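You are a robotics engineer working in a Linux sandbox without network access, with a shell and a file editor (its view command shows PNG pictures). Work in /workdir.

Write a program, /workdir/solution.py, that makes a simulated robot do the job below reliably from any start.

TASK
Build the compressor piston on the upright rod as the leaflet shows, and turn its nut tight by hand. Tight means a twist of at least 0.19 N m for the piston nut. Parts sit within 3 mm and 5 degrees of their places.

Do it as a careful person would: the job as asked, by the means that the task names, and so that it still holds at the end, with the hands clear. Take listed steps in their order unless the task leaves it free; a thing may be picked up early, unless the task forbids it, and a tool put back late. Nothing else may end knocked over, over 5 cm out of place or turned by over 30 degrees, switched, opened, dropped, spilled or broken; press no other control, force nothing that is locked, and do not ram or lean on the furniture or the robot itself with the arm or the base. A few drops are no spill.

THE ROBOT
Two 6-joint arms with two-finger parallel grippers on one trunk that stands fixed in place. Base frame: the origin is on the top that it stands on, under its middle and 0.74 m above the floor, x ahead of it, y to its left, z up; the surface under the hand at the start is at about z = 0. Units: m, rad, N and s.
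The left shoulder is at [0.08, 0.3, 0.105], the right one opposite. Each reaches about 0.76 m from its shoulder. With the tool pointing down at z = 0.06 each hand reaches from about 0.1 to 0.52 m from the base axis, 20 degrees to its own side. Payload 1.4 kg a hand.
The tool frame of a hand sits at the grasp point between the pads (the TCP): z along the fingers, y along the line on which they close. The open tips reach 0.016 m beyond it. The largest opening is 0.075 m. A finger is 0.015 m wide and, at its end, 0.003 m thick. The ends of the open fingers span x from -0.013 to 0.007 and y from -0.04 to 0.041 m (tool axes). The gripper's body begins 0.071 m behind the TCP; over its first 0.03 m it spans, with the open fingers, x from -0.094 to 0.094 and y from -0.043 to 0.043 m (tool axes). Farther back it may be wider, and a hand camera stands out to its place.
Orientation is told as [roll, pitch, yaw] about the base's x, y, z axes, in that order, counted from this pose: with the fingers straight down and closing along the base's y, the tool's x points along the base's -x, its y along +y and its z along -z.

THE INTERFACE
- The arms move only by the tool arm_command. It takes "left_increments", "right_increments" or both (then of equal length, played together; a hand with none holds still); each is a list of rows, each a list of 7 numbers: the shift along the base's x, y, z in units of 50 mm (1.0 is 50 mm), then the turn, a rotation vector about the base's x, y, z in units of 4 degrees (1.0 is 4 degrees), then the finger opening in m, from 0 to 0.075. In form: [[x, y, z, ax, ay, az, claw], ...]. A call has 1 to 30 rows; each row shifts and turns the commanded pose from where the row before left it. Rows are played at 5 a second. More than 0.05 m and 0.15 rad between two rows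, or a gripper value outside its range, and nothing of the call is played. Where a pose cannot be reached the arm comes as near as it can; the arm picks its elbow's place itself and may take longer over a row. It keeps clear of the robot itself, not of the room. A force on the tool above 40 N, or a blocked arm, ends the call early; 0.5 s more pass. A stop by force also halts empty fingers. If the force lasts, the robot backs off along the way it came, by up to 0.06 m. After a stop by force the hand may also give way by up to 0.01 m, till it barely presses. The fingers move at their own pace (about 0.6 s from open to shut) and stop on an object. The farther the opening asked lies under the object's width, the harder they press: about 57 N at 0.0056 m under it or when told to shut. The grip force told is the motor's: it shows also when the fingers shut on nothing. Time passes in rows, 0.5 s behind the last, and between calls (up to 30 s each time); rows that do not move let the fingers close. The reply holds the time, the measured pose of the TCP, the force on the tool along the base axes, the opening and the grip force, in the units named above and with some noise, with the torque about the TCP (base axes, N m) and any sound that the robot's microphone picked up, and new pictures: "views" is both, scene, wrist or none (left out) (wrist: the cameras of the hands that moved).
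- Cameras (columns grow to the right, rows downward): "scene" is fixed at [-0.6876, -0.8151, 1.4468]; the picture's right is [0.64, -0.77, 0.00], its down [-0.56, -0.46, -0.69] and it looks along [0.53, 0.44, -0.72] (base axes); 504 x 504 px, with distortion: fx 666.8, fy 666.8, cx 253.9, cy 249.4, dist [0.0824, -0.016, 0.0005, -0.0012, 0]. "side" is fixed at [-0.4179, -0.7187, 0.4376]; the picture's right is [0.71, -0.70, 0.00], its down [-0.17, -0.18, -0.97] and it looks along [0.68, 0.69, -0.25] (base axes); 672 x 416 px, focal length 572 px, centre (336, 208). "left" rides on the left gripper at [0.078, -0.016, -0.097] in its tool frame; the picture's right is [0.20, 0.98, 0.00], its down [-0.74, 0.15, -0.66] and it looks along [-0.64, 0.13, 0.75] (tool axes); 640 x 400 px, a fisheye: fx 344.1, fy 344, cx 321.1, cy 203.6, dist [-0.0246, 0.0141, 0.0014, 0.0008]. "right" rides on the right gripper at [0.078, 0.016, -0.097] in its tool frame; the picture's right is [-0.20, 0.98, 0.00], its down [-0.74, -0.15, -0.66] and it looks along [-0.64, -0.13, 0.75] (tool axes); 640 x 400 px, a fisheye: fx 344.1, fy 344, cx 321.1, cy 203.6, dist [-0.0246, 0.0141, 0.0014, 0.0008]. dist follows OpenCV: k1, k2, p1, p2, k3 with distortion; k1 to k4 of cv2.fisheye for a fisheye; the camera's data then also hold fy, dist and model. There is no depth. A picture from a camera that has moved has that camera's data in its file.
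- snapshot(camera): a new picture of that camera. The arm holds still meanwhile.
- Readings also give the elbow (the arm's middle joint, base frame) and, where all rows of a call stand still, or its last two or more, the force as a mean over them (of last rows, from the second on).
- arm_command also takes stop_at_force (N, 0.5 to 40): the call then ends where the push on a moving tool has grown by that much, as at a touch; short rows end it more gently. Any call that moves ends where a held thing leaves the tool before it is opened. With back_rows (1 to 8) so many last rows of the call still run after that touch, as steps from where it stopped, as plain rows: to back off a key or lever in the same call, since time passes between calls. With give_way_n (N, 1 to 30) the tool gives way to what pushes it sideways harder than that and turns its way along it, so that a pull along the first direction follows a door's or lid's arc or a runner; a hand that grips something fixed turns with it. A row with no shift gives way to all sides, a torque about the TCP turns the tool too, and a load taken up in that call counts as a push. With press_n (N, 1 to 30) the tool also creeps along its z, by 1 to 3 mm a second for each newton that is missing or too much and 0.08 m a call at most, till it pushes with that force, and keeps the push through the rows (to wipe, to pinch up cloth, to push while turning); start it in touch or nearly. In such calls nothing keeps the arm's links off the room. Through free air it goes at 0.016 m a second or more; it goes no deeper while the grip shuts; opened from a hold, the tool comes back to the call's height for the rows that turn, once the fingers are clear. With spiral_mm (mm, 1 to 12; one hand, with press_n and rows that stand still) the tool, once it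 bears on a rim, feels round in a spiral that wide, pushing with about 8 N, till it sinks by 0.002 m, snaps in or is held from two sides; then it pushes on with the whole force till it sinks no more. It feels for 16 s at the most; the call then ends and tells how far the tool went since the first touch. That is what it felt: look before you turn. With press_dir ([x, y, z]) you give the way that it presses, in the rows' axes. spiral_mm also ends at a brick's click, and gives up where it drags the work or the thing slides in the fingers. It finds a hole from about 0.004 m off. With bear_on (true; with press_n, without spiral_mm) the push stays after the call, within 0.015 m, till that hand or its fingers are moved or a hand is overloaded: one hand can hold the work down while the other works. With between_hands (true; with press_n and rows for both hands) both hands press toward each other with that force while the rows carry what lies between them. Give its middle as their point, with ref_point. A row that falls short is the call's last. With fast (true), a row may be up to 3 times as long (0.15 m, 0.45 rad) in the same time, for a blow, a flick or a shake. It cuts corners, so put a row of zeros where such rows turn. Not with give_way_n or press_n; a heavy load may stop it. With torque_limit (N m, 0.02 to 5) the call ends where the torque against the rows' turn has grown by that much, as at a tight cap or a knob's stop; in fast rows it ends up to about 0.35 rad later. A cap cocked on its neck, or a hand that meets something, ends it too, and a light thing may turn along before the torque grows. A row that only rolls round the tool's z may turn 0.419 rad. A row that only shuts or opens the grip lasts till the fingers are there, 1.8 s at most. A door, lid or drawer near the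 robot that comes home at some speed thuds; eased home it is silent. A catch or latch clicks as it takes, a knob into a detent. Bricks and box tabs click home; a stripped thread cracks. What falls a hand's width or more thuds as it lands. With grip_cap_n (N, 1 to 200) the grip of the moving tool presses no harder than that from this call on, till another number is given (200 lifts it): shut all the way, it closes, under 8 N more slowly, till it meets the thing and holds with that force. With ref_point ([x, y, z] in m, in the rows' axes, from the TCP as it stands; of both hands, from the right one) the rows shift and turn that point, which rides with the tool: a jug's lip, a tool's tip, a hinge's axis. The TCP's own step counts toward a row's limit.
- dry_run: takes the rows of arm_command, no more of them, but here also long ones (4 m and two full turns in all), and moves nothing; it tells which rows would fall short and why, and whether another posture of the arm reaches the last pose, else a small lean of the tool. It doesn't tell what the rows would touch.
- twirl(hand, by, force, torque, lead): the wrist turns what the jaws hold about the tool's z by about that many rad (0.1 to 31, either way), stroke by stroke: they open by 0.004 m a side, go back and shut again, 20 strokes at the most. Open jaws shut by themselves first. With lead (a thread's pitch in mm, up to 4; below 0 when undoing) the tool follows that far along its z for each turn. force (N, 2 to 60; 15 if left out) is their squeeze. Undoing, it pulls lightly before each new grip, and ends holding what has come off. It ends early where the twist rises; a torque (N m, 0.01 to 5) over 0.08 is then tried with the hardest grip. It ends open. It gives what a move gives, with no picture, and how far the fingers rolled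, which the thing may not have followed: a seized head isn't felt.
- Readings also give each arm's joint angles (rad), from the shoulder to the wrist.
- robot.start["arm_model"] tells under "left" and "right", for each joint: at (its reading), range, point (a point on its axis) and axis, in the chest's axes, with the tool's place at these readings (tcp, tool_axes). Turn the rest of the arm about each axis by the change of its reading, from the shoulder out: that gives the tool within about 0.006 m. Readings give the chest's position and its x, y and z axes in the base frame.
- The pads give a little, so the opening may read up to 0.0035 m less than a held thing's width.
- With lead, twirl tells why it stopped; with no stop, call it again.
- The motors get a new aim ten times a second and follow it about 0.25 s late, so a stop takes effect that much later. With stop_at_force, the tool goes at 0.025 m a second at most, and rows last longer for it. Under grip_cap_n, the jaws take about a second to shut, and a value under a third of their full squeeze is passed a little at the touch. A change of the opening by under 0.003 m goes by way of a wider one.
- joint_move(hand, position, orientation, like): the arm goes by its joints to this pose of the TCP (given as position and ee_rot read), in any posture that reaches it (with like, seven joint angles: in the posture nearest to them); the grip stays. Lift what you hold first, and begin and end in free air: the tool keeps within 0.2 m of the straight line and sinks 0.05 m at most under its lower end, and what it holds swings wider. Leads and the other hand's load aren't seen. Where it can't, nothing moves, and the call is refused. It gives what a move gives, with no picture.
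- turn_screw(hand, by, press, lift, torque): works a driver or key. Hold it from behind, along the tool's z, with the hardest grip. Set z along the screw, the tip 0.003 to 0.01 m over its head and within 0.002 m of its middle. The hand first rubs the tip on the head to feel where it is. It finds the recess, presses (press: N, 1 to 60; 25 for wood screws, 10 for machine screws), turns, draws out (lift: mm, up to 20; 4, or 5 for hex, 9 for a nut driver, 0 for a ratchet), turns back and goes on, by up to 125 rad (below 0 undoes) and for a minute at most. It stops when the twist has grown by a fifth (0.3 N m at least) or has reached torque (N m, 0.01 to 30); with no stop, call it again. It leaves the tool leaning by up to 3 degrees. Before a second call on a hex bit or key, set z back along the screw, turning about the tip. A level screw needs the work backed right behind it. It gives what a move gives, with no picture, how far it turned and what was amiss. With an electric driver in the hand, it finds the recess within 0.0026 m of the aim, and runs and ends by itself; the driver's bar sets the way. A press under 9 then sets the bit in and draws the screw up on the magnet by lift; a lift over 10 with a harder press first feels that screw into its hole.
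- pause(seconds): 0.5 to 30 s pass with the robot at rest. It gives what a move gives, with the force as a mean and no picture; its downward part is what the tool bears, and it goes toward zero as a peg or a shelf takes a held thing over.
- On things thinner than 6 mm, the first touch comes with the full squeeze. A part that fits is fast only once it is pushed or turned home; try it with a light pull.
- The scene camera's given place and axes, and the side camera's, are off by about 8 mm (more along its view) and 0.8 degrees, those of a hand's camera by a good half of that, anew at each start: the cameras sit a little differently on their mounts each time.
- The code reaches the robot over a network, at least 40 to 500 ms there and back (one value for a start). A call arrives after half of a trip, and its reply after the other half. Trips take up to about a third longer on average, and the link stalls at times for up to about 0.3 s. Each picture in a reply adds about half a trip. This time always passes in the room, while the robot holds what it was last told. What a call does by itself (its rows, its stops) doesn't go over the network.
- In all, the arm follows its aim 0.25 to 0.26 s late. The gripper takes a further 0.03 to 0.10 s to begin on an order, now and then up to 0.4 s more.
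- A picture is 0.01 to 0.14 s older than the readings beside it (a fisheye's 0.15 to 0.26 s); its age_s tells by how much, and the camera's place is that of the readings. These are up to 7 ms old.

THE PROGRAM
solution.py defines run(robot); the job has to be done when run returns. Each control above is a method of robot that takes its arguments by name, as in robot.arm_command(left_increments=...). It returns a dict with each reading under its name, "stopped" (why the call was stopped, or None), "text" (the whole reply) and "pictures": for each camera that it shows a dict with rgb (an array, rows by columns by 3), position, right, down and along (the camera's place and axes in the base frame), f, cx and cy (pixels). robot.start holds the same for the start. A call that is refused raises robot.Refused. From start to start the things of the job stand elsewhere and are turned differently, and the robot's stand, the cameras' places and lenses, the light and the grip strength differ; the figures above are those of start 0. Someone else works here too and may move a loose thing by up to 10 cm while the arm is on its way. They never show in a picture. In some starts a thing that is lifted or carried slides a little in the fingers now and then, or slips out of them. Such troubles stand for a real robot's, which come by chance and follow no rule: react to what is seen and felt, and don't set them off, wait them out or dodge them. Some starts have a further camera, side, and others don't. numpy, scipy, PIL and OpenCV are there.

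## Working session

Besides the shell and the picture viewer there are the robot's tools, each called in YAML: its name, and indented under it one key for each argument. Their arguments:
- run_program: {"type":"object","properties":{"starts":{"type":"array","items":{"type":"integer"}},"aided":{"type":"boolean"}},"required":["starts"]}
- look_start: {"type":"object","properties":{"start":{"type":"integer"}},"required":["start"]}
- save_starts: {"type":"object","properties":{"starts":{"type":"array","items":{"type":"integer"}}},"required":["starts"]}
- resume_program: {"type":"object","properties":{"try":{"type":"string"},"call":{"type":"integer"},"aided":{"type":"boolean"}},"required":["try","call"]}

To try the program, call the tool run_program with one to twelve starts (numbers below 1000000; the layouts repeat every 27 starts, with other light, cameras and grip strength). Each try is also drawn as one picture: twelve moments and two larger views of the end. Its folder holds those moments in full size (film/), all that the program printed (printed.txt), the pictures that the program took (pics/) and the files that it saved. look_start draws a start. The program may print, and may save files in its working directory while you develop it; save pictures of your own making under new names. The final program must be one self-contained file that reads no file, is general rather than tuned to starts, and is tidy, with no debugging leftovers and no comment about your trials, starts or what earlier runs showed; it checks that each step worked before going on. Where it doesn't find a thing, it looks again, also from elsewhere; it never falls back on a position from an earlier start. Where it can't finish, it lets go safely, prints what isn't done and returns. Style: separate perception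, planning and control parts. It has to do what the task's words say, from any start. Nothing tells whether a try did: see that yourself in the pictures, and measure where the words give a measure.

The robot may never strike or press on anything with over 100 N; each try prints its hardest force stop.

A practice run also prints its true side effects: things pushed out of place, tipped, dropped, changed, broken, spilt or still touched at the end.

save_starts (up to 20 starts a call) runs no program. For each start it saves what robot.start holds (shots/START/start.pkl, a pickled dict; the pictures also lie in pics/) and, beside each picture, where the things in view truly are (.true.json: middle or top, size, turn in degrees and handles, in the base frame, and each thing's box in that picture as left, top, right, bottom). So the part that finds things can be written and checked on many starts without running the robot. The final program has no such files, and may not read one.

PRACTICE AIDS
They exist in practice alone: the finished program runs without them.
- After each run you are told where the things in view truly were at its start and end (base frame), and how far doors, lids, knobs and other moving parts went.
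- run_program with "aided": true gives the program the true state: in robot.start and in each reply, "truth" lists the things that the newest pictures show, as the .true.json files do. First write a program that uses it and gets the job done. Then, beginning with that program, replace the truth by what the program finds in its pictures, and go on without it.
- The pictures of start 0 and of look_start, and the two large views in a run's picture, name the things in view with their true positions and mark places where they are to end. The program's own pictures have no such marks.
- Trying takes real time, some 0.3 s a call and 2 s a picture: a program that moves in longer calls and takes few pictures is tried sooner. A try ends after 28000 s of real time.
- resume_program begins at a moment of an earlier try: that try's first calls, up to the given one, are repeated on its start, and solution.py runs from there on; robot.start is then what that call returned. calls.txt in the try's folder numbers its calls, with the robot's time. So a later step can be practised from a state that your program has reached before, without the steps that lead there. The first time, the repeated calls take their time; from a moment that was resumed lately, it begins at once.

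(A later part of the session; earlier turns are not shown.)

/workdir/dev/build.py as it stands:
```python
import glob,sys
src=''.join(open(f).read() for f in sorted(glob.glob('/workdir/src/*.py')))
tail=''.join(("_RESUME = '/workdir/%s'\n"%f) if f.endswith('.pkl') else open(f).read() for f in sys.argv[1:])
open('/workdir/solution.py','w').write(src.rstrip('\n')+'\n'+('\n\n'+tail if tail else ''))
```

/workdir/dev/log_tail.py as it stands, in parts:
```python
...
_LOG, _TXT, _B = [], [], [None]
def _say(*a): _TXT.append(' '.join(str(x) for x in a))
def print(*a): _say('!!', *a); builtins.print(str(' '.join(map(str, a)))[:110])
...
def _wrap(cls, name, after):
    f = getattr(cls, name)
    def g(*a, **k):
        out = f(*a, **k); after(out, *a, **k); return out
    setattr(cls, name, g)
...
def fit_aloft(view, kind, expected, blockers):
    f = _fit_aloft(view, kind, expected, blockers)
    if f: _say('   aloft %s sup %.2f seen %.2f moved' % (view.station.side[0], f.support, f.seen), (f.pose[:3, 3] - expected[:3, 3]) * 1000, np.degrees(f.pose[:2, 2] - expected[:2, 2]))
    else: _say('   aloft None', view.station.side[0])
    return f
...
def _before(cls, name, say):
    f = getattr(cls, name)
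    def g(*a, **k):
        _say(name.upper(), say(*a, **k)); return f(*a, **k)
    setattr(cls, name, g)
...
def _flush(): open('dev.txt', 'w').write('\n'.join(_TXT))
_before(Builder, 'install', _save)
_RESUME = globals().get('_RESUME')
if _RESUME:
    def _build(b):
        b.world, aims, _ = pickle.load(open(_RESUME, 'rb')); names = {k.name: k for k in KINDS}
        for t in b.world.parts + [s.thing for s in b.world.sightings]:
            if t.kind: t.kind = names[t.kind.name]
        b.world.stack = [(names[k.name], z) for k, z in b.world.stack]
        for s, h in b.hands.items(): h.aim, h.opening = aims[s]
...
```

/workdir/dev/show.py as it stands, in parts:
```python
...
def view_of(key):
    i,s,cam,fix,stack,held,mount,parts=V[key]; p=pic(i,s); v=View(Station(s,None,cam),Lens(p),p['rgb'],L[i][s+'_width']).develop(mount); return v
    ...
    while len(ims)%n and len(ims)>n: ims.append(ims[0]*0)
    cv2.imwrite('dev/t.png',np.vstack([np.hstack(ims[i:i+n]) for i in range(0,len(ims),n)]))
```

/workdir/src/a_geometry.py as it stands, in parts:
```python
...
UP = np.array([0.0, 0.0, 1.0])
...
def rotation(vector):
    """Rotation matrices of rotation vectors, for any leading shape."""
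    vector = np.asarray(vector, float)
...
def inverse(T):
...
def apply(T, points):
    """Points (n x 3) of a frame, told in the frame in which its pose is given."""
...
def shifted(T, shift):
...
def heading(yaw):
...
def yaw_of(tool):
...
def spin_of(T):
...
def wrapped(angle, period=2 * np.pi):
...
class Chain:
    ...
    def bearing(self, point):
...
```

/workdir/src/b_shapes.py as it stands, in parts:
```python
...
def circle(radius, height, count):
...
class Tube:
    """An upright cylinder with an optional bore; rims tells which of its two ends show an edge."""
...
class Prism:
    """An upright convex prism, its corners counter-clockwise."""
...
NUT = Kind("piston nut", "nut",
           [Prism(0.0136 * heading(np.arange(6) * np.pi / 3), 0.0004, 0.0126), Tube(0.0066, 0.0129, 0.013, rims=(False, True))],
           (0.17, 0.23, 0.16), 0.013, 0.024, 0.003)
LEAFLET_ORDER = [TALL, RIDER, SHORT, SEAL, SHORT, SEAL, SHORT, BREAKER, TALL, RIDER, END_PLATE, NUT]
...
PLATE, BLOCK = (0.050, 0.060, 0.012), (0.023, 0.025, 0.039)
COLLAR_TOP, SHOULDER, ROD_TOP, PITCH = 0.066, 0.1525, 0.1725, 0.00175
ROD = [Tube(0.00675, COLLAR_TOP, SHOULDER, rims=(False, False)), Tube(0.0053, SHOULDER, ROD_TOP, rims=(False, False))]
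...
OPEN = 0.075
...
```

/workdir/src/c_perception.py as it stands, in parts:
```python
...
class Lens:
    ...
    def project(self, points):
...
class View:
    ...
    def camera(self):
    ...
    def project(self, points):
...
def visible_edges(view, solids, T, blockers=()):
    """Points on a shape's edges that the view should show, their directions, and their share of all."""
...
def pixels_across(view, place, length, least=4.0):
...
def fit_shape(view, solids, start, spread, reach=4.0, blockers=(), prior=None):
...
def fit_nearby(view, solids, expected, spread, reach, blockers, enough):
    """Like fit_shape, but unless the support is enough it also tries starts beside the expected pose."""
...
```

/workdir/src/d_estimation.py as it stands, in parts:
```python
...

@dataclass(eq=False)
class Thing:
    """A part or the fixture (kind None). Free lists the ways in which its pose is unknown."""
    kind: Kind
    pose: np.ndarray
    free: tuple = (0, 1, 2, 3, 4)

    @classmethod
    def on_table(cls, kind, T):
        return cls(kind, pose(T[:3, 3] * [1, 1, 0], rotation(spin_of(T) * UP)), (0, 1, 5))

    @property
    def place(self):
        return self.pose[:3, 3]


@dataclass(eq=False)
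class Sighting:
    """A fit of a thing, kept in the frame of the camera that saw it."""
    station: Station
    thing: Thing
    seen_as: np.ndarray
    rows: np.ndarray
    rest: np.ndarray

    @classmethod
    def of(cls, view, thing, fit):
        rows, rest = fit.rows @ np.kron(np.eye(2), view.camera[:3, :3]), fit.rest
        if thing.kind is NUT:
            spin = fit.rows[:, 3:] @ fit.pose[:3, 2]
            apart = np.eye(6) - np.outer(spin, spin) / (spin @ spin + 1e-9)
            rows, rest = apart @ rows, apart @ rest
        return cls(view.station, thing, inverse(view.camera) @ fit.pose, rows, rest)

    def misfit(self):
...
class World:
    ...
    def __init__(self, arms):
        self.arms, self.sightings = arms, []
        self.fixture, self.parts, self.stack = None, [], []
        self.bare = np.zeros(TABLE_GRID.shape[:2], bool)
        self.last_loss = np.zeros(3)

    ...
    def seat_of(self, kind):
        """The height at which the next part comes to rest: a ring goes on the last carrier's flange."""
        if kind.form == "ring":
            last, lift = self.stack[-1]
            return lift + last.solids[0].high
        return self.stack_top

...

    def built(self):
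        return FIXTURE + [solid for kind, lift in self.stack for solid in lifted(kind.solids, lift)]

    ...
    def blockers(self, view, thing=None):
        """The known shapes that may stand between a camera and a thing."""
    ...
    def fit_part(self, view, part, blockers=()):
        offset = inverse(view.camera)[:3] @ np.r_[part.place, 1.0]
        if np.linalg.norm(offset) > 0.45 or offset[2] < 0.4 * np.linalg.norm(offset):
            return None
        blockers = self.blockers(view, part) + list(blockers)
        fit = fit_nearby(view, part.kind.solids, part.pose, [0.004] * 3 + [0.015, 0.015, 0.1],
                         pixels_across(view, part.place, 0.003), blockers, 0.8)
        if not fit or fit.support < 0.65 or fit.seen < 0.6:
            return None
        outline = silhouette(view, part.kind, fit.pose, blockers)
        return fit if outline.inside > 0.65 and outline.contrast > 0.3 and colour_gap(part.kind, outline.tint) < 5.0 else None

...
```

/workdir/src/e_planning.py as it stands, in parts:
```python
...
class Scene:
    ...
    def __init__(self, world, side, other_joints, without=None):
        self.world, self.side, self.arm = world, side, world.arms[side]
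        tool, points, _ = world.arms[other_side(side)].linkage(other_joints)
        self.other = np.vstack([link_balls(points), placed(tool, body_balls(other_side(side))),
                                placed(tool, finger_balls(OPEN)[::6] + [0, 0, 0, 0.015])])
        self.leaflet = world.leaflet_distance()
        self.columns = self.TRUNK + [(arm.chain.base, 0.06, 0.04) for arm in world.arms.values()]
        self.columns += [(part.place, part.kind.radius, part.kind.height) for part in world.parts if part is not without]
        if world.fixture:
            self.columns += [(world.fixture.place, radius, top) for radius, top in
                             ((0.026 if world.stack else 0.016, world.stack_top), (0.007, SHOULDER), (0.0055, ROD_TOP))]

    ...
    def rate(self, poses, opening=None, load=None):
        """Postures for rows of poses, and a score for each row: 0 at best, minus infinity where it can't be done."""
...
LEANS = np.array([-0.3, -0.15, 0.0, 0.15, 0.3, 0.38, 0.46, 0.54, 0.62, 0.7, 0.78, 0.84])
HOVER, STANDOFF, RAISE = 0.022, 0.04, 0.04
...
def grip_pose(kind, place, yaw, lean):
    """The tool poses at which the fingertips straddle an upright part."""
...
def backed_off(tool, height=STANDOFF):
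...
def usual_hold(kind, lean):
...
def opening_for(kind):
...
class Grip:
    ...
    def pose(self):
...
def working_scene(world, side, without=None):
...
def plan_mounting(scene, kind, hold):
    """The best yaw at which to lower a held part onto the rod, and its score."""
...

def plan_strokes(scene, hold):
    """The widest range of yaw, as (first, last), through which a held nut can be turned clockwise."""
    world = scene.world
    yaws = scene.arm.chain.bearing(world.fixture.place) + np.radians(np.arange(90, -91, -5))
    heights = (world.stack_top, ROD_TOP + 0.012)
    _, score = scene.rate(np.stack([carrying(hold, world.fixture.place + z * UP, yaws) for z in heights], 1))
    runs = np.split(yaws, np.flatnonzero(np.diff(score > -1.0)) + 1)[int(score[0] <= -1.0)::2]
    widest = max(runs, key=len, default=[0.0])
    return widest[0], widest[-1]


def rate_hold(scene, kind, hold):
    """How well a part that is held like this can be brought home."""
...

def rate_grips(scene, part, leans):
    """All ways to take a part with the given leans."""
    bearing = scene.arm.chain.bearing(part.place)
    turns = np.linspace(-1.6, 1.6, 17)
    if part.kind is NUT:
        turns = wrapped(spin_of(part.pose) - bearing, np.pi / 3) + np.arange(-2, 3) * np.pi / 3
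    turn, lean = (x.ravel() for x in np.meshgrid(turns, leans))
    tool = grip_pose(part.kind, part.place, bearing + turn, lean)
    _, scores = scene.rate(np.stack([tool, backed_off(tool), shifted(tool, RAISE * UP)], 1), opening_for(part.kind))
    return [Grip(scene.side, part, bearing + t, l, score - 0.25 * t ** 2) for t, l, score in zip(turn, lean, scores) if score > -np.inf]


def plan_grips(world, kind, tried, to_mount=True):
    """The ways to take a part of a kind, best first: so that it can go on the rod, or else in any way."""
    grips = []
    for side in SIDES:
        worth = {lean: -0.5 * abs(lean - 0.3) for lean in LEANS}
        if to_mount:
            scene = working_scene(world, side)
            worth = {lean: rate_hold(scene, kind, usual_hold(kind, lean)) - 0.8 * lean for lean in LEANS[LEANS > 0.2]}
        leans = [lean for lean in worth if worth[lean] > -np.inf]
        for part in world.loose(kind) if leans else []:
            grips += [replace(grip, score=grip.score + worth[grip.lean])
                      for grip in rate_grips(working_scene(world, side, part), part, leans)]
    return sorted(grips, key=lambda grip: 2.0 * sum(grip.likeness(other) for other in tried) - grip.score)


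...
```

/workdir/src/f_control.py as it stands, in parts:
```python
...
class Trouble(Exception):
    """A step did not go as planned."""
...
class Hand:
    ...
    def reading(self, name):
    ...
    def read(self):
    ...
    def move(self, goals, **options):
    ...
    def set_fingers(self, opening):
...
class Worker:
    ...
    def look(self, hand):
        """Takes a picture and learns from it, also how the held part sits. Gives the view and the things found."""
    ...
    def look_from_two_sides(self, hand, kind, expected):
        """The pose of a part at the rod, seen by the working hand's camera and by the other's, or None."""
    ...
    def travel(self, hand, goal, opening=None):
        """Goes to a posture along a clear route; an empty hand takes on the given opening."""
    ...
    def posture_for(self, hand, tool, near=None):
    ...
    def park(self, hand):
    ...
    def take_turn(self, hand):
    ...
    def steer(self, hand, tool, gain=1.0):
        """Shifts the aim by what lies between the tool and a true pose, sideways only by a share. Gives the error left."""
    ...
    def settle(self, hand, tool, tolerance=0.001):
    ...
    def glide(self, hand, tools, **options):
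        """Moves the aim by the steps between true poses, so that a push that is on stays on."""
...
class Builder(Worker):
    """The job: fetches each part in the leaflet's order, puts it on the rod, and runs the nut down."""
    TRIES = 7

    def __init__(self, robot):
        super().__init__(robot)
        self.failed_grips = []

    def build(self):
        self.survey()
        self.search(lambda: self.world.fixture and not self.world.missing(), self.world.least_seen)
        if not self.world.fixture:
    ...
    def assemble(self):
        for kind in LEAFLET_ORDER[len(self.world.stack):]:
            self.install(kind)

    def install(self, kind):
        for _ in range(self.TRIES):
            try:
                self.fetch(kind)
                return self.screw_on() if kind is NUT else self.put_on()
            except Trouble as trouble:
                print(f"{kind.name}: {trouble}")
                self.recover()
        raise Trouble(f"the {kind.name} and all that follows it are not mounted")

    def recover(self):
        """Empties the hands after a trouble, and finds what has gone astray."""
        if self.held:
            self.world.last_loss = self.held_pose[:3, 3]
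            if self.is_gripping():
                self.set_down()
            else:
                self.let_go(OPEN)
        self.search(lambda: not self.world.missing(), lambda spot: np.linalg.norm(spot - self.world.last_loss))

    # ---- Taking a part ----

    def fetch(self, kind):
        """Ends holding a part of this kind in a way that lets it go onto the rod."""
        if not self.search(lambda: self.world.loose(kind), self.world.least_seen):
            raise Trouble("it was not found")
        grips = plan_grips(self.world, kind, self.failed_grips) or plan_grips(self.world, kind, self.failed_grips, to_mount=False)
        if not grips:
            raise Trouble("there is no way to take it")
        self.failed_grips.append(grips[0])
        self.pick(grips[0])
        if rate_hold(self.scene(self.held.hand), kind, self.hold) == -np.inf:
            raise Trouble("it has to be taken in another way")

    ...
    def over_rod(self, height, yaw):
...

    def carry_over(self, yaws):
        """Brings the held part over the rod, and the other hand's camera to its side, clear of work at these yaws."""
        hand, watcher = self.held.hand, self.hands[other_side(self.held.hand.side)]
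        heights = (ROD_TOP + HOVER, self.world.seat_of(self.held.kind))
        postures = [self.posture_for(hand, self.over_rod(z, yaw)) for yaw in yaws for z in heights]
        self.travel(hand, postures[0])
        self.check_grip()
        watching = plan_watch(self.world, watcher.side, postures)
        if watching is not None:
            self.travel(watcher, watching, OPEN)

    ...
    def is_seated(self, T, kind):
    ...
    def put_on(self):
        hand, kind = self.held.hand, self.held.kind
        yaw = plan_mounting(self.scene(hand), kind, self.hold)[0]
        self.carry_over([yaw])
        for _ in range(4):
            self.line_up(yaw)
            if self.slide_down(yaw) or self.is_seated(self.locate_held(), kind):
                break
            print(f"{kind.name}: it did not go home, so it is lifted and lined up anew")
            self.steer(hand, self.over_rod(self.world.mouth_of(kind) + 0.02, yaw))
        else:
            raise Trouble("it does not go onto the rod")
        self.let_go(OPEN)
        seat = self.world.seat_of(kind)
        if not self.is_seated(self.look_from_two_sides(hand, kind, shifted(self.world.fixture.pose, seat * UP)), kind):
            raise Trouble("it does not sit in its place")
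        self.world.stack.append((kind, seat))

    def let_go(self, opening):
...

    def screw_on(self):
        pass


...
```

```bash
cd /workdir; sed -n '/^span/,$p' runs/013_start2/dev.txt | grep -v " pic $" | cut -c1-200
```

```text
span 0.22717351178435485 -2.0417545158082735
CARRY_OVER 
  #12 t586 l F[-2  1 -1] Tz-0.01 w23.3 lag[ 0 -2 -2  0  3 -8] part[ -0.4  -1.6 192.7] tilt[0.2 0. ]  
  #13 t591 r F[ 0 -1  0] Tz0.05 w74.7 lag[-1  0  0 -5 -2 -2]  
LINE_UP 
  #14 t592 l F[ 1 -2  1] Tz0.00 w23.3 lag[ 0 -2 -3  5 11 -2] part[ -0.1  -0.1 182.5] tilt[ 0.5 -0.3]  
   aloft l sup 0.92 seen 0.62 moved [-0.7  2.2 -0.5] [ 5.  -5.8]
   aloft r sup 0.77 seen 0.38 moved [-2.6 -3.4  1.3] [3.9 2.6]
   #15 TRI [ -2.9  -0.2 180.9] [ 6.8 -6.1] moved [-2.7 -0.1 -1.5] chi [ 1.7  0.1  6.6 26.2] TRUE [333.   49.  182.5] tilt 8
  #16 t597 l F[-1 -1  0] Tz-0.02 w23.3 lag[-1 -1 -3  5 16  1] part[ -0.1   1.2 178.5] tilt[0.3 0.1]  
  #17 t598 l F[ 0 -1  0] Tz-0.02 w23.3 lag[ 0 -1 -4  6 10  1] part[  0.3   0.5 175.6] tilt[-0.2 -0. ]  
  #18 t599 l F[-1  0  0] Tz0.02 w23.3 lag[-1 -1 -2  3  8  0] part[  0.2   0.5 171.6] tilt[-0.4  0.1]  
    TRUTH (array([336.,  51., 179.]), 7, 131.0) [] yaw 13
  #20 t601 l F[ 0 -2  1] Tz-0.01 w23.3 lag[-1 -1  0 -1  4 -1] part[ -0.7  -0.3 169.5] tilt[-0.6  0.4]  
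    TRUTH (array([335.,  50., 178.]), 7, 131.0) [] yaw 13
   aloft l sup 0.89 seen 0.61 moved [-1.4 -0.2  0.4] [-0.2 -0.3]
   aloft r sup 0.84 seen 0.35 moved [ 2.  -0.8  0.5] [-6.2  5.3]
   #22 TRI [ -0.3   0.5 169.4] [-2.3  0.9] moved [ 0.3  0.7 -0. ] chi [ 1.2  0.7  9.7 79.4] TRUE [335.   50.  171.5] tilt 7
  #23 t608 l F[ 0 -1  1] Tz0.00 w23.3 lag[-1 -1 -3 10  7  3] part[  0.4   1.3 166.3] tilt[-2.1  0.2]  
    TRUTH (array([335.,  50., 174.]), 8, 98.0) [] yaw -19
  #25 t610 l F[ 0 -1  1] Tz0.04 w23.3 lag[-1 -1 -2  2  1  3] part[  0.5   0.8 166.7] tilt[-2.4  0.7]  
    TRUTH (array([335.,  50., 174.]), 8, 66.0) [] yaw -52
  #27 t613 l F[-1  0 -1] Tz0.03 w23.3 lag[-1 -1 -2  0 -4  7] part[  0.2   0.7 167.1] tilt[-2.8  0.8]  
    TRUTH (array([335.,  50., 174.]), 8, 34.0) [] yaw -84
  #29 t616 l F[-2  0 -2] Tz0.04 w23.3 lag[-1 -1 -2  2 -3 -1] part[ -0.2   1.1 167. ] tilt[-2.7  0.7]  
    TRUTH (array([335.,  50., 174.]), 6, 1.0) [] yaw -117
   aloft l sup 0.91 seen 0.62 moved [-0.8 -0.9 -0.4] [-0.3 -0.4]
   aloft r sup 0.78 seen 0.62 moved [ 0.7 -2.1  2. ] [-0.4 -1.2]
   #31 TRI [ -0.2   0.6 166.8] [-2.8  0.1] moved [-0.  -0.3 -0.3] chi [9.5 2.1 5.9 7.1] TRUE [335.   50.  167.5] tilt 6
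  #32 t620 l F[ 0  0 -1] Tz0.00 w23.3 lag[-1  0 -1  0 -8  2] part[  0.7   1.2 180.1] tilt[-3.   0.3]  
    TRUTH (array([336.,  51., 187.]), 6, 1.0) [] yaw -117
  #34 t622 l F[2 0 1] Tz-0.03 w23.3 lag[ 0 -1 -2  6 -1  0] part[  1.2   0.9 171.3] tilt[-2.6 -0.1]  
    TRUTH (array([336.,  51., 178.]), 6, 1.0) [] yaw -117
  #36 t624 l F[0 0 1] Tz0.01 w43.0 lag[ 0 -1 -2  5 -2 -1]  
    TRUTH (array([335.,  50., 172.]), 0, 2.0) [] yaw -117
  #38 t629 l F[-1  1  0] Tz-0.04 w43.0 lag[-1  0 -1 -2 -1 -6]  
  #39 t630 l F[ 0  1 -1] Tz0.00 w43.0 lag[-1 -1 -2  4 -7 -7]  
    TRUTH (array([335.,  50., 172.]), 0, 2.0) [] yaw 3
  #41 t633 l F[-1  0  0] Tz-0.01 w22.7 lag[-1  0 -1  4  2 -4]  
    TRUTH (array([335.,  50., 172.]), 0, 2.0) [] yaw 3
  #43 t638 l F[0 0 1] Tz0.04 w22.7 lag[-1  0  0  1 -6 11]  
    TRUTH (array([335.,  50., 172.]), 0, -117.0) [] yaw -116
  #45 t640 l F[ 0  0 -1] Tz0.01 w42.7 lag[ 0  0 -1  2 -1  7]  
    TRUTH (array([335.,  50., 172.]), 0, -117.0) [] yaw -116
  #47 t645 l F[-1  3 -2] Tz0.00 w42.7 lag[ 0  0 -1  2  0 -4]  
  #48 t646 l F[ 0  1 -1] Tz0.00 w42.7 lag[-1 -2 -2  2  2 -8]  
  #49 t646 l F[ 0  1 -1] Tz0.01 w42.7 lag[ 0 -1 -2  1  6 -7]  
    TRUTH (array([335.,  50., 172.]), 0, -117.0) [] yaw 4
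  #51 t649 l F[0 1 0] Tz-0.01 w23.0 lag[ 0 -1 -1  4  3 -3]  
    TRUTH (array([335.,  50., 172.]), 0, -117.0) [] yaw 4
  #53 t654 l F[-1  0  0] Tz0.05 w23.0 lag[-2 -1 -1 -4  3  8]  
    TRUTH (array([335.,  50., 171.]), 0, 123.0) [] yaw -115
  #55 t656 l F[0 1 0] Tz0.05 w42.8 lag[-1 -2  0 -2  3  4]  
    TRUTH (array([335.,  50., 171.]), 0, 123.0) [] yaw -115
  #57 t661 l F[ 0  1 -1] Tz-0.03 w42.8 lag[-1  0 -1  2  1  2]  
  #58 t662 l F[0 0 0] Tz-0.03 w42.8 lag[-1  0 -1  2 -1 -5]  
    TRUTH (array([335.,  50., 171.]), 0, 123.0) [] yaw 4
  #60 t664 l F[0 1 0] Tz0.00 w23.0 lag[-1  0 -1  2 -1 -4]  
    TRUTH (array([335.,  50., 171.]), 0, 123.0) [] yaw 4
  #62 t669 l F[-3  0  0] Tz0.03 w23.0 lag[-2  0  0  1  1  9]  
    TRUTH (array([335.,  50., 171.]), 0, 4.0) [] yaw -115
time_s: 668.9
left_position: [0.3381, 0.0496, 0.1944]
left_ee_rot: [0.079, -0.688, -2.07]
left_force: [-3.4, -0.3, 0.1]
left_wrist_torque: [-0.01, 0.01, 0.03]
left_width: 0.023
left_grasp_force: 57.3
left_joint angles: [0.543, 0.3, 0.0, 1.244, 1.461, 0.89, -1.45]
left_elbow: [0.143, 0.2494, 0.358]
right_position: [0.3244, -0.1241, 0.1545]
right_ee_rot: [0.038, -0.611, 1.651]
right_force: [0.2, -0.2, 0.2]
right_wrist_torque: [0.02, 0.01, 0.01]
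right_width: 0.0747
right_grasp_force: 0.1
right_joint angles: [0.403, 0.058, 0.0, 1.674, 1.236, 0.981, -1.208]
right_elbow: [0.0928, -0.2859, 0.3687]
left joints allow a turn about the tool's z of: [0.524, -3.665]
chest position: [0.0001, 0.0002, 0.105]
chest axes: [[1.0, 0.0, 0.0], [0.0, 1.0, 0.0], [0.0, 0.0, 1.0]]
```

```bash
cd /workdir && export OMP_NUM_THREADS=1; sed -n 1,24p runs/013_start2/dev.txt | cut -c1-180; cat > dev/zoom.py <<'E'
# zoom.py rundir key... : zoomed crops round the held part, bare and with the belief drawn
import sys; from show import *
ims=[]
for i in [k for a in sys.argv[2:] for k in V if k==a or k[:-1]==a]:
    _,s,cam,fix,stack,held,mount,parts=V[i]; v=view_of(i); k=BYNAME[held[0]]; T=cam@held[1]
    c=v.project(apply(T,[k.height/2*UP]))[0]; r=pixels_across(v,T[:3,3],k.radius*1.5); sc=150/r
    M=np.array([[-sc,0,150+c[0]*sc],[0,-sc,150+c[1]*sc]])
    a=cv2.warpAffine(v.rgb[:,:,::-1],M,(300,300),flags=cv2.INTER_CUBIC); b=a.copy()
    for u in v.project(visible_edges(v,k.solids,T)[0]): cv2.circle(b,tuple(np.round(M@np.r_[u,1]).astype(int).tolist()),1,(255,0,255),-1)
    ims.append(np.vstack([cv2.putText(a,i,(5,18),0,.6,(0,255,255),2),b]))
cv2.imwrite('dev/t.png',np.hstack(ims))
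E
python dev/zoom.py runs/013_start2 11 15 22
```

```text
INSTALL piston nut after call 0
SEARCH 
PICK piston nut left at [341.2 -64.5] lean 0.54 yaw -0.81 score -0.6
  #1 t565 r F[-1  0 -1] Tz0.03 w74.7 lag[-3  0  0 -5  4  7]  
  #2 t568 l F[1 0 1] Tz-0.02 w43.1 lag[ 2  0  2 -2 -7 -6]  
  #3 t568 l F[0 1 0] Tz-0.01 w43.1 lag[ 2  0  2 -3 -6 -8] pic 
   view found 2 fix shift [0.3 0.5 0.3]
  #4 t572 l F[-1  2  0] Tz-0.02 w43.1 lag[-1  2 -2  3  3 -7]  
  #5 t572 l F[-1  0  0] Tz-0.03 w43.1 lag[ 0  0  0 -1  2 -3]  
  #6 t573 l F[-1  1  0] Tz-0.02 w43.1 lag[ 0  0  0 -1  2 -3] pic 
   view found 2 fix shift [-0.5  0.   0.3]
  #7 t576 l F[0 0 0] Tz0.01 w43.1 lag[ 1  0  1 -3 -4 -8]  
  #8 t577 l F[-1  0  1] Tz0.01 w43.1 lag[ 1 -1  1 -6 -2 -7]  
  #9 t578 l F[-1  1  1] Tz0.00 w23.3 lag[ 1 -1  0 -2 -5 -2]  
  #10 t580 l F[0 2 0] Tz-0.02 w23.3 lag[-1  1 -7 12  4 -4]  
  #11 t580 l F[0 0 0] Tz-0.05 w23.3 lag[ 0  2 -7 12  4 -4] pic 
   aloft l sup 0.83 seen 0.62 moved [-0.9 -3.  -0.8] [6.4 3.8]
   view found 1 fix shift [ 0.1 -0.1 -0.4]
span 0.22717351178435485 -2.0417545158082735
CARRY_OVER 
  #12 t586 l F[-2  1 -1] Tz-0.01 w23.3 lag[ 0 -2 -2  0  3 -8] part[ -0.4  -1.6 192.7] tilt[0.2 0. ]  
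  #13 t591 r F[ 0 -1  0] Tz0.05 w74.7 lag[-1  0  0 -5 -2 -2]  
LINE_UP 
  #14 t592 l F[ 1 -2  1] Tz0.00 w23.3 lag[ 0 -2 -3  5 11 -2] part[ -0.1  -0.1 182.5] tilt[ 0.5 -0.3]  
```

View /workdir/dev/t.png

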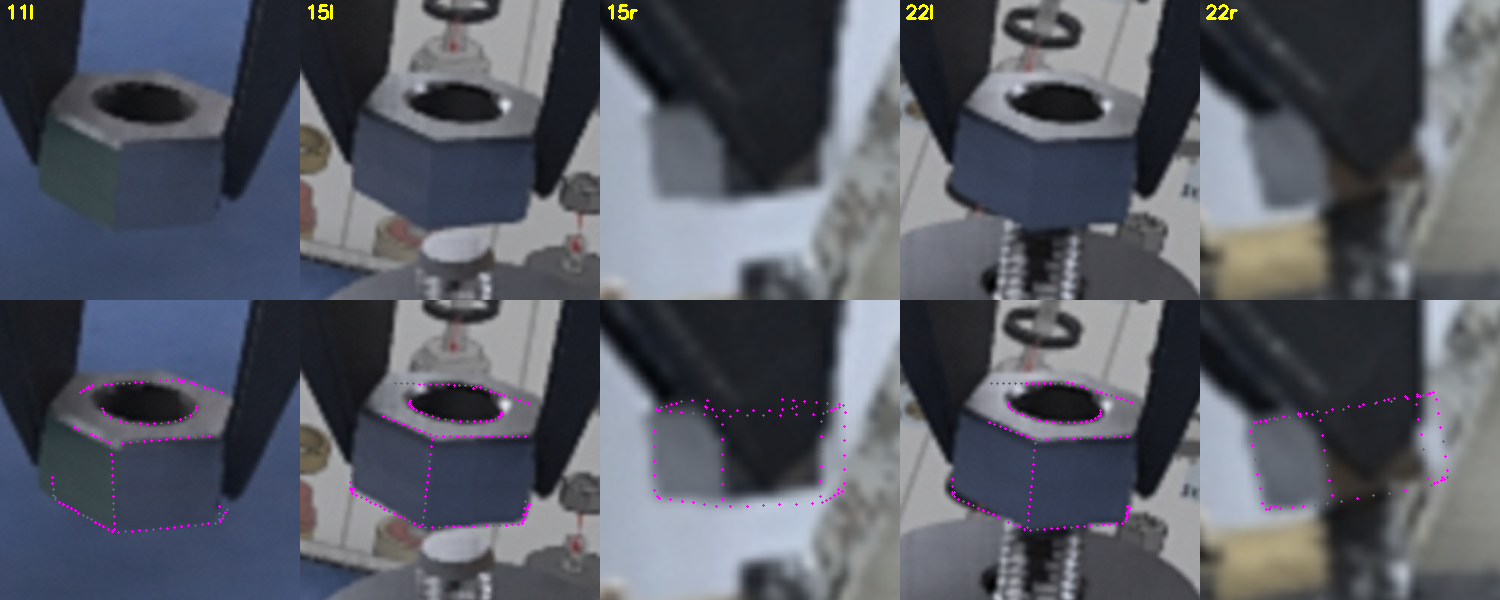

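```bash
cd /workdir && export OMP_NUM_THREADS=1; cat > dev/t18.py <<'E'
import sys; sys.argv=['','runs/013_start2']; from show import *
ims=[]
def crop(v,T,solids,txt):
    c=v.project(apply(T,[NUT.height/2*UP]))[0]; r=pixels_across(v,T[:3,3],NUT.radius*1.4); sc=200/r
    M=np.array([[-sc,0,200+c[0]*sc],[0,-sc,200+c[1]*sc]])
    b=cv2.warpAffine(v.rgb[:,:,::-1],M,(400,400),flags=cv2.INTER_CUBIC); b=np.clip(b*1.5,0,255).astype(np.uint8)
    for u in v.project(visible_edges(v,solids,T)[0]): cv2.circle(b,tuple(np.round(M@np.r_[u,1]).astype(int).tolist()),1,(255,0,255),-1)
    return cv2.putText(b,txt,(5,18),0,.5,(0,255,255),1)
for key in ('3l','6l','11l'):
    v=view_of(key); T=[T for k,T in V['6l'][7] if k==NUT.name][0]
    if key=='11l': T=v.camera@V[key][5][1]; T=pose(T[:3,3],rotation(spin_of(T)*UP))
    v.clear[:]=1
    for sp in (0.01,):
        f=fit_shape(v,NUT.solids,T,[.004]*3+[sp,sp,.1],5); print(key,f.support,f.pose[:3,3]*1000,np.degrees(f.pose[:2,2]),np.degrees(spin_of(f.pose)))
        ims.append(crop(v,f.pose,NUT.solids,key))
cv2.imwrite('dev/t.png',np.hstack(ims))
E
python dev/t18.py
```

```text
3l 0.7267080745341615 [342.42 -65.55  -1.04] [0.03 0.24] 15.3728219860359
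6l 0.7990196078431373 [341.39 -64.81  -0.08] [0.12 0.29] 18.59397461704225
11l 0.9162790697674419 [340.01 -64.32  32.39] [0.25 0.29] 19.013938146067915
```

View /workdir/dev/t.png

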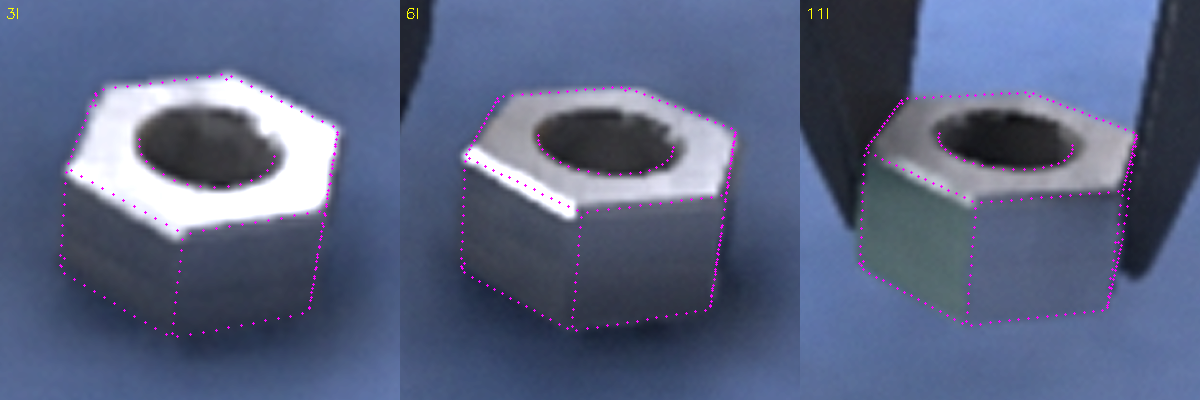

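```bash
cd /workdir && export OMP_NUM_THREADS=1; python - <<'E'
p='src/b_shapes.py'; s=open(p).read()
s=s.replace("""           [Prism(0.0136 * heading(np.arange(6) * np.pi / 3), 0.0004, 0.0126), Tube(0.0066, 0.0129, 0.013, rims=(False, True))],
""","""           [Prism(0.0136 * heading(np.arange(6) * np.pi / 3), 0.0004, 0.0126), Tube(0.0072, 0.0121, 0.013, rims=(False, True))],
""")
open(p,'w').write(s)
E
python dev/build.py; cat > dev/t18.py <<'E'
import sys; sys.argv=['','runs/013_start2']; from show import *
ims=[]
def crop(v,T,solids,txt):
    c=v.project(apply(T,[NUT.height/2*UP]))[0]; r=pixels_across(v,T[:3,3],NUT.radius*1.4); sc=150/r
    M=np.array([[-sc,0,150+c[0]*sc],[0,-sc,150+c[1]*sc]])
    b=cv2.warpAffine(v.rgb[:,:,::-1],M,(300,300),flags=cv2.INTER_CUBIC); b=np.clip(b*1.5,0,255).astype(np.uint8)
    for u in v.project(visible_edges(v,solids,T)[0]): cv2.circle(b,tuple(np.round(M@np.r_[u,1]).astype(int).tolist()),1,(255,0,255),-1)
    return cv2.putText(b,txt,(5,18),0,.5,(0,255,255),1)
v=view_of('11l'); T=v.camera@V['11l'][5][1]; S=inverse(v.camera)@pose(T[:3,3]+[0.0009,0.003,0.0008],rotation(spin_of(T)*UP))
for key in ('11l','15l','22l','31l'):
    v=view_of(key); f=fit_aloft(v,NUT,v.camera@S,[]); print(key,f.support,f.pose[:3,3]*1000,np.degrees(f.pose[:2,2]),np.degrees(spin_of(f.pose)))
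    ims.append(crop(v,f.pose,NUT.solids,key))
cv2.imwrite('dev/t.png',np.hstack(ims))
E
python dev/t18.py
```

```text
11l 0.9802631578947368 [337.24 -62.67  33.9 ] [ 1.74 -1.58] 17.25910955784396
15l 0.9342105263157895 [328.57  54.95 182.37] [ 1.66 -7.86] 70.87024703828516
22l 0.9411764705882353 [330.1   55.55 170.97] [-5.62 -1.53] 71.11681921018015
31l 0.9391891891891891 [330.2   53.71 167.03] [1.68 8.26] -60.017652144721204
```

View /workdir/dev/t.png

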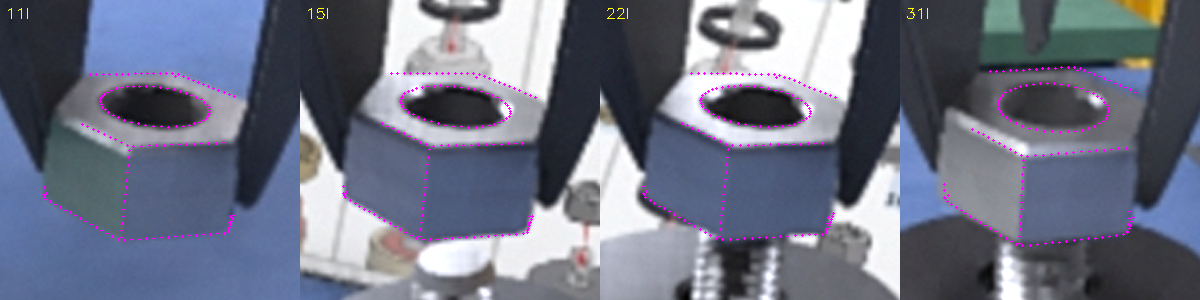

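```bash
cd /workdir && python - <<'E'
p='src/b_shapes.py'; s=open(p).read()
s=s.replace("COLLAR_TOP, SHOULDER, ROD_TOP, PITCH = 0.066, 0.1525, 0.1725, 0.00175","COLLAR_TOP, SHOULDER, THREAD_TOP, ROD_TOP, PITCH = 0.066, 0.1525, 0.1655, 0.1725, 0.00175")
open(p,'w').write(s)

p='src/d_estimation.py'; s=open(p).read()
s=s.replace('''    @property
    def place(self):
        return self.pose[:3, 3]
''','''    @property
    def place(self):
        return self.pose[:3, 3]

    @property
    def lies_flat(self):
        return 2 not in self.free
''')
s=s.replace('''        """The height at which the next part comes to rest: a ring goes on the last carrier's flange."""
''','''        """The height at which the next part comes to rest: a ring goes on the last carrier's flange."""
        if kind is NUT:
            return THREAD_TOP
''')
s=s.replace('''        blockers = self.blockers(view, part) + list(blockers)
        fit = fit_nearby(view, part.kind.solids''','''        blockers = self.blockers(view, part) + list(blockers)
        if not part.lies_flat:
            fit = fit_aloft(view, part.kind, part.pose, blockers)
            return fit if fit and fit.support > 0.7 and fit.seen > 0.4 else None
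        fit = fit_nearby(view, part.kind.solids''')
open(p,'w').write(s)

p='src/e_planning.py'; s=open(p).read()
s=s.replace("(part.place, part.kind.radius, part.kind.height) for part","(part.place, part.kind.radius, part.place[2] + part.kind.height) for part")
a=s.index('def plan_strokes'); b=s.index('def rate_grips')
s=s[:a]+'''@dataclass
class Strokes:
    """How the nut is turned: the hand, which leans, swings clockwise round the rod from the first yaw to the last."""
    side: str
    lean: float
    first: float
    last: float

    def pose(self, place, yaw):
        return grip_pose(NUT, place + 0.002 * UP, yaw, self.lean)

    def start_for(self, spin):
        """The earliest yaw at which the jaws meet two flats of the nut."""
        return min(self.first, self.first + 0.15 - (self.first + 0.15 - spin) % (np.pi / 3))


def plan_strokes(world, nut):
    """The arm, lean and range of yaw that give the widest strokes with ease, or None."""
    best = (-np.inf, None)
    for side, arm in world.arms.items():
        scene, yaws = working_scene(world, side, nut), arm.chain.bearing(nut.place) + np.radians(np.arange(90, -91, -5))
        for lean in LEANS[LEANS > 0.2]:
            way = Strokes(side, lean, 0.0, 0.0)
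            tools = np.stack([way.pose(world.fixture.place + z * UP, yaws) for z in (world.stack_top + 0.01, THREAD_TOP + 0.01)], 1)
            score = scene.rate(tools, opening_for(NUT))[1]
            for steps, worth in ((26, 3.0), (23, 2.7), (14, 0.0)):
                windows = np.lib.stride_tricks.sliding_window_view(score, steps + 1)
                eases = windows.min(1) + windows.mean(1) + worth - lean
                start = eases.argmax()
                best = max(best, (eases[start], replace(way, first=yaws[start], last=yaws[start + steps])), key=lambda entry: entry[0])
    return best[1]


'''+s[b:]
s=s.replace("rate_hold(scene, kind, usual_hold(kind, lean))","plan_mounting(scene, kind, usual_hold(kind, lean))[1]")
open(p,'w').write(s)

p='src/f_control.py'; s=open(p).read()
s=s.replace("if rate_hold(self.scene(self.held.hand), kind, self.hold) == -np.inf:","if plan_mounting(self.scene(self.held.hand), kind, self.hold)[1] == -np.inf:")
s=s.replace("return self.screw_on() if kind is NUT else self.put_on()","return self.put_on()")
s=s.replace('''            self.install(kind)

''','''            self.install(kind)
        self.screw_down()
        for hand in self.hands.values():
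            self.park(hand)

''')
s=s.replace('''    def carry_over(self, yaws):
        """Brings the held part over the rod, and the other hand's camera to its side, clear of work at these yaws."""''','''    def carry_over(self, yaw):
        """Brings the held part over the rod, and the other hand's camera to its side."""''')
s=s.replace('''        heights = (ROD_TOP + HOVER, self.world.seat_of(self.held.kind))
        postures = [self.posture_for(hand, self.over_rod(z, yaw)) for yaw in yaws for z in heights]
''','''        postures = [self.posture_for(hand, self.over_rod(z, yaw)) for z in (ROD_TOP + HOVER, self.world.seat_of(self.held.kind))]
''')
s=s.replace("self.carry_over([yaw])","self.carry_over(yaw)")
s=s.replace('''        self.let_go(OPEN)
        seat = self.world.seat_of(kind)
        if not self.is_seated(self.look_from_two_sides(hand, kind, shifted(self.world.fixture.pose, seat * UP)), kind):
            raise Trouble("it does not sit in its place")
        self.world.stack.append((kind, seat))
''','''        seated = self.world.on_axis(kind, self.world.seat_of(kind), spin_of(self.held_pose))
        self.let_go(OPEN)
        if not self.is_seated(self.look_from_two_sides(hand, kind, seated.pose), kind):
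            raise Trouble("it does not sit in its place")
        self.world.add_to_stack(seated)
''')
s=s.replace('''    def screw_on(self):
        pass
''','''    # ---- Turning the nut ----

    def screw_down(self):
        """Runs the nut down its thread stroke by stroke, and turns it tight."""
        world = self.world
        strokes = plan_strokes(world, world.nut)
        if strokes is None:
            raise Trouble("neither arm can turn the nut")
        hand = self.hands[strokes.side]
        self.take_turn(hand)
        tool = strokes.pose(world.nut.place, strokes.start_for(spin_of(world.nut.pose)))
        self.travel(hand, self.posture_for(hand, backed_off(tool, 0.03)), opening_for(NUT))
        self.look(hand)
        self.steer(hand, shifted(tool, 0.012 * UP))
        stopped = False
        for count in range(self.MOST_STROKES):
            yaw = self.grip_nut(hand, strokes, look=stopped or count % 3 == 0)
            if stopped and world.nut.place[2] < world.stack_top + 0.002 and self.tighten(hand, strokes, yaw):
                break
            stopped = self.turn_nut(hand, strokes, yaw, strokes.last, torque_limit=self.TWIST_STOP)
            hand.set_fingers(opening_for(NUT))
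            self.swing(hand, strokes, yaw_of(self.tool(hand)), strokes.start_for(spin_of(world.nut.pose)))
        else:
            raise Trouble("the nut does not come tight")
        hand.set_fingers(opening_for(NUT))
        hand.move([backed_off(hand.aim, 0.02), backed_off(hand.aim, 0.05)], pace=0.5)
        self.look(hand)

    def swing(self, hand, strokes, start, end, sink=0.0, **options):
        """Swings the hand round the rod from one yaw to another. Tells why that ended early, or None."""
        end = start + wrapped(end - start)
        shares = np.linspace(0.0, 1.0, 2 + int(abs(end - start) / 0.11))
        return self.glide(hand, strokes.pose(self.world.nut.place - np.outer(sink * shares, UP), start + (end - start) * shares), **options)

    def grip_nut(self, hand, strokes, look):
        """Shuts the jaws on two flats of the nut. Gives the hand's yaw."""
        if look:
            self.look(hand)
        yaw = strokes.start_for(spin_of(self.world.nut.pose))
        self.settle(hand, strokes.pose(self.world.nut.place, yaw), 0.0015)
        hand.set_fingers(0.0)
        if abs(hand.reading("width") + 0.001 - NUT.grip_width) > 0.002:
            raise Trouble("the jaws did not meet the nut's flats")
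        return yaw

    def turn_nut(self, hand, strokes, start, end, **options):
        """Turns the gripped nut and follows it down the thread. Tells whether the twist stopped that."""
        world = self.world
        why = self.swing(hand, strokes, start, end, PITCH * (start - end) / (2 * np.pi), **options)
        yaw = start + wrapped(yaw_of(self.tool(hand)) - start)
        world.move_nut(max(world.stack_top, world.nut.place[2] - PITCH * (start - yaw) / (2 * np.pi)), yaw)
        if why and "torque" not in why:
            raise Trouble(f"the stroke ended early: {why}")
        return bool(why)

    def twist(self, hand):
        """The torque about the rod with which the nut resists the hand."""
        arm = self.tool(hand)[:3, 3] - self.world.nut.place
        return hand.reading("wrist_torque")[2] + np.cross(arm, hand.reading("force"))[2]

    def tighten(self, hand, strokes, yaw):
        """Turns on in small steps till the nut bears the full twist. Tells whether it did."""
        hand.move([], rest=3)
        idle = self.twist(hand)
        for step in range(20):
            self.turn_nut(hand, strokes, yaw - 0.025 * step, yaw - 0.025 * (step + 1), rest=3)
            if min(self.twist(hand), self.twist(hand) - idle) > self.TWIST_TIGHT:
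                return True
        return False
''')
s=s.replace("    TRIES = 7\n","    TRIES, MOST_STROKES = 7, 60\n    TWIST_STOP, TWIST_TIGHT = 0.25, 0.4\n")
open(p,'w').write(s)

p='src/d_estimation.py'; s=open(p).read()
s=s.replace('''    def built(self):''','''    def on_axis(self, kind, height, spin):
        return Thing(kind, pose(self.fixture.place + height * UP, rotation(spin * UP)), (2,))

    def add_to_stack(self, part):
        if part.kind is NUT:
            self.move_nut(part.place[2], spin_of(part.pose))
        else:
            self.stack.append((part.kind, part.place[2]))

    def move_nut(self, height, spin):
        self.nut = self.on_axis(NUT, height, spin)
        self.parts = [part for part in self.parts if part.kind is not NUT] + [self.nut]

    def built(self):''')
s=s.replace("self.fixture, self.parts, self.stack = None, [], []","self.fixture, self.parts, self.stack, self.nut = None, [], [], None")
open(p,'w').write(s)
p='dev/log_tail.py'; s=open(p).read()
s=s.replace("_before(Builder, 'install', _save)","""_before(Builder, 'install', _save)
def _nut(b, hand, strokes, look):
    t = [t for t in _LOG[-1].get('truth', []) if t['name'] == NUT.name]
    return 'z %.1f spin %.0f' % (b.world.nut.place[2] * 1000, np.degrees(spin_of(b.world.nut.pose))), t and (t[0]['centre'][2] - 0.0065, t[0]['yaw'], t[0]['tilt'])
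_wrap(Builder, 'grip_nut', lambda out, b, *a, **k: _say('NUT', 'yaw %.0f' % np.degrees(out), *_nut(b, *a, **k)))
_wrap(Builder, 'turn_nut', lambda out, b, hand, *a, **k: _say('    twist %.2f yaw %.1f' % (b.twist(hand), np.degrees(yaw_of(b.tool(hand))))))
_ps = plan_strokes
def plan_strokes(*a): r = _ps(*a); _say('STROKES', r); return r""")
open(p,'w').write(s)
E
python dev/build.py runs/012_start2/state_11.pkl dev/log_tail.py && python -c "import solution"
```

```text
(no output)
```

resume_program:
  try: "012_start2"
  call: 307
  aided: true

```text
start 2: the program ran to its end; ended at 954 s after 171 calls; force stops 0; side effects: none; picture: runs/014_start2/film.png
truly, at the start (base frame, m): tall carrier middle [0.489, 0.119, 0.01], turned 143.0 degrees; rider band middle [0.212, 0.135, 0.007], turned -143.0 degrees; short carrier middle [0.184, -0.056, 0.007], turned -25.0 degrees; sealing ring middle [0.214, 0.236, 0.004], turned 97.0 degrees; short carrier middle [0.332, 0.374, 0.007], turned 29.0 degrees; sealing ring middle [0.297, -0.164, 0.004], turned -175.0 degrees; short carrier middle [0.432, -0.049, 0.007], turned 85.0 degrees; breaker ring middle [0.527, 0.363, 0.004], turned -78.0 degrees; tall carrier middle [0.461, -0.161, 0.01], turned 120.0 degrees; rider band middle [0.429, 0.229, 0.007], turned 145.0 degrees; end plate middle [0.303, 0.272, 0.005], turned -13.0 degrees; piston nut middle [0.342, -0.07, 0.007], turned 73.0 degrees; leaflet middle [0.666, 0.097, 0.133], turned -92.0 degrees
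truly, at the end (base frame, m): tall carrier middle [0.335, 0.05, 0.076], turned 119.0 degrees; rider band middle [0.335, 0.05, 0.079], turned -165.0 degrees; short carrier middle [0.335, 0.05, 0.093], turned 0.0 degrees; sealing ring middle [0.336, 0.05, 0.108], turned 69.0 degrees; short carrier middle [0.335, 0.05, 0.106], turned -35.0 degrees; sealing ring middle [0.336, 0.05, 0.095], turned -159.0 degrees; short carrier middle [0.335, 0.05, 0.119], turned 56.0 degrees; breaker ring middle [0.336, 0.05, 0.122], turned -136.0 degrees; tall carrier middle [0.335, 0.05, 0.136], turned 144.0 degrees; rider band middle [0.336, 0.05, 0.139], turned 105.0 degrees; end plate middle [0.335, 0.05, 0.151], turned -59.0 degrees; piston nut middle [0.335, 0.05, 0.162], turned 30.0 degrees
built 11 sim 954 real 419 cpu 58 calls 172
```

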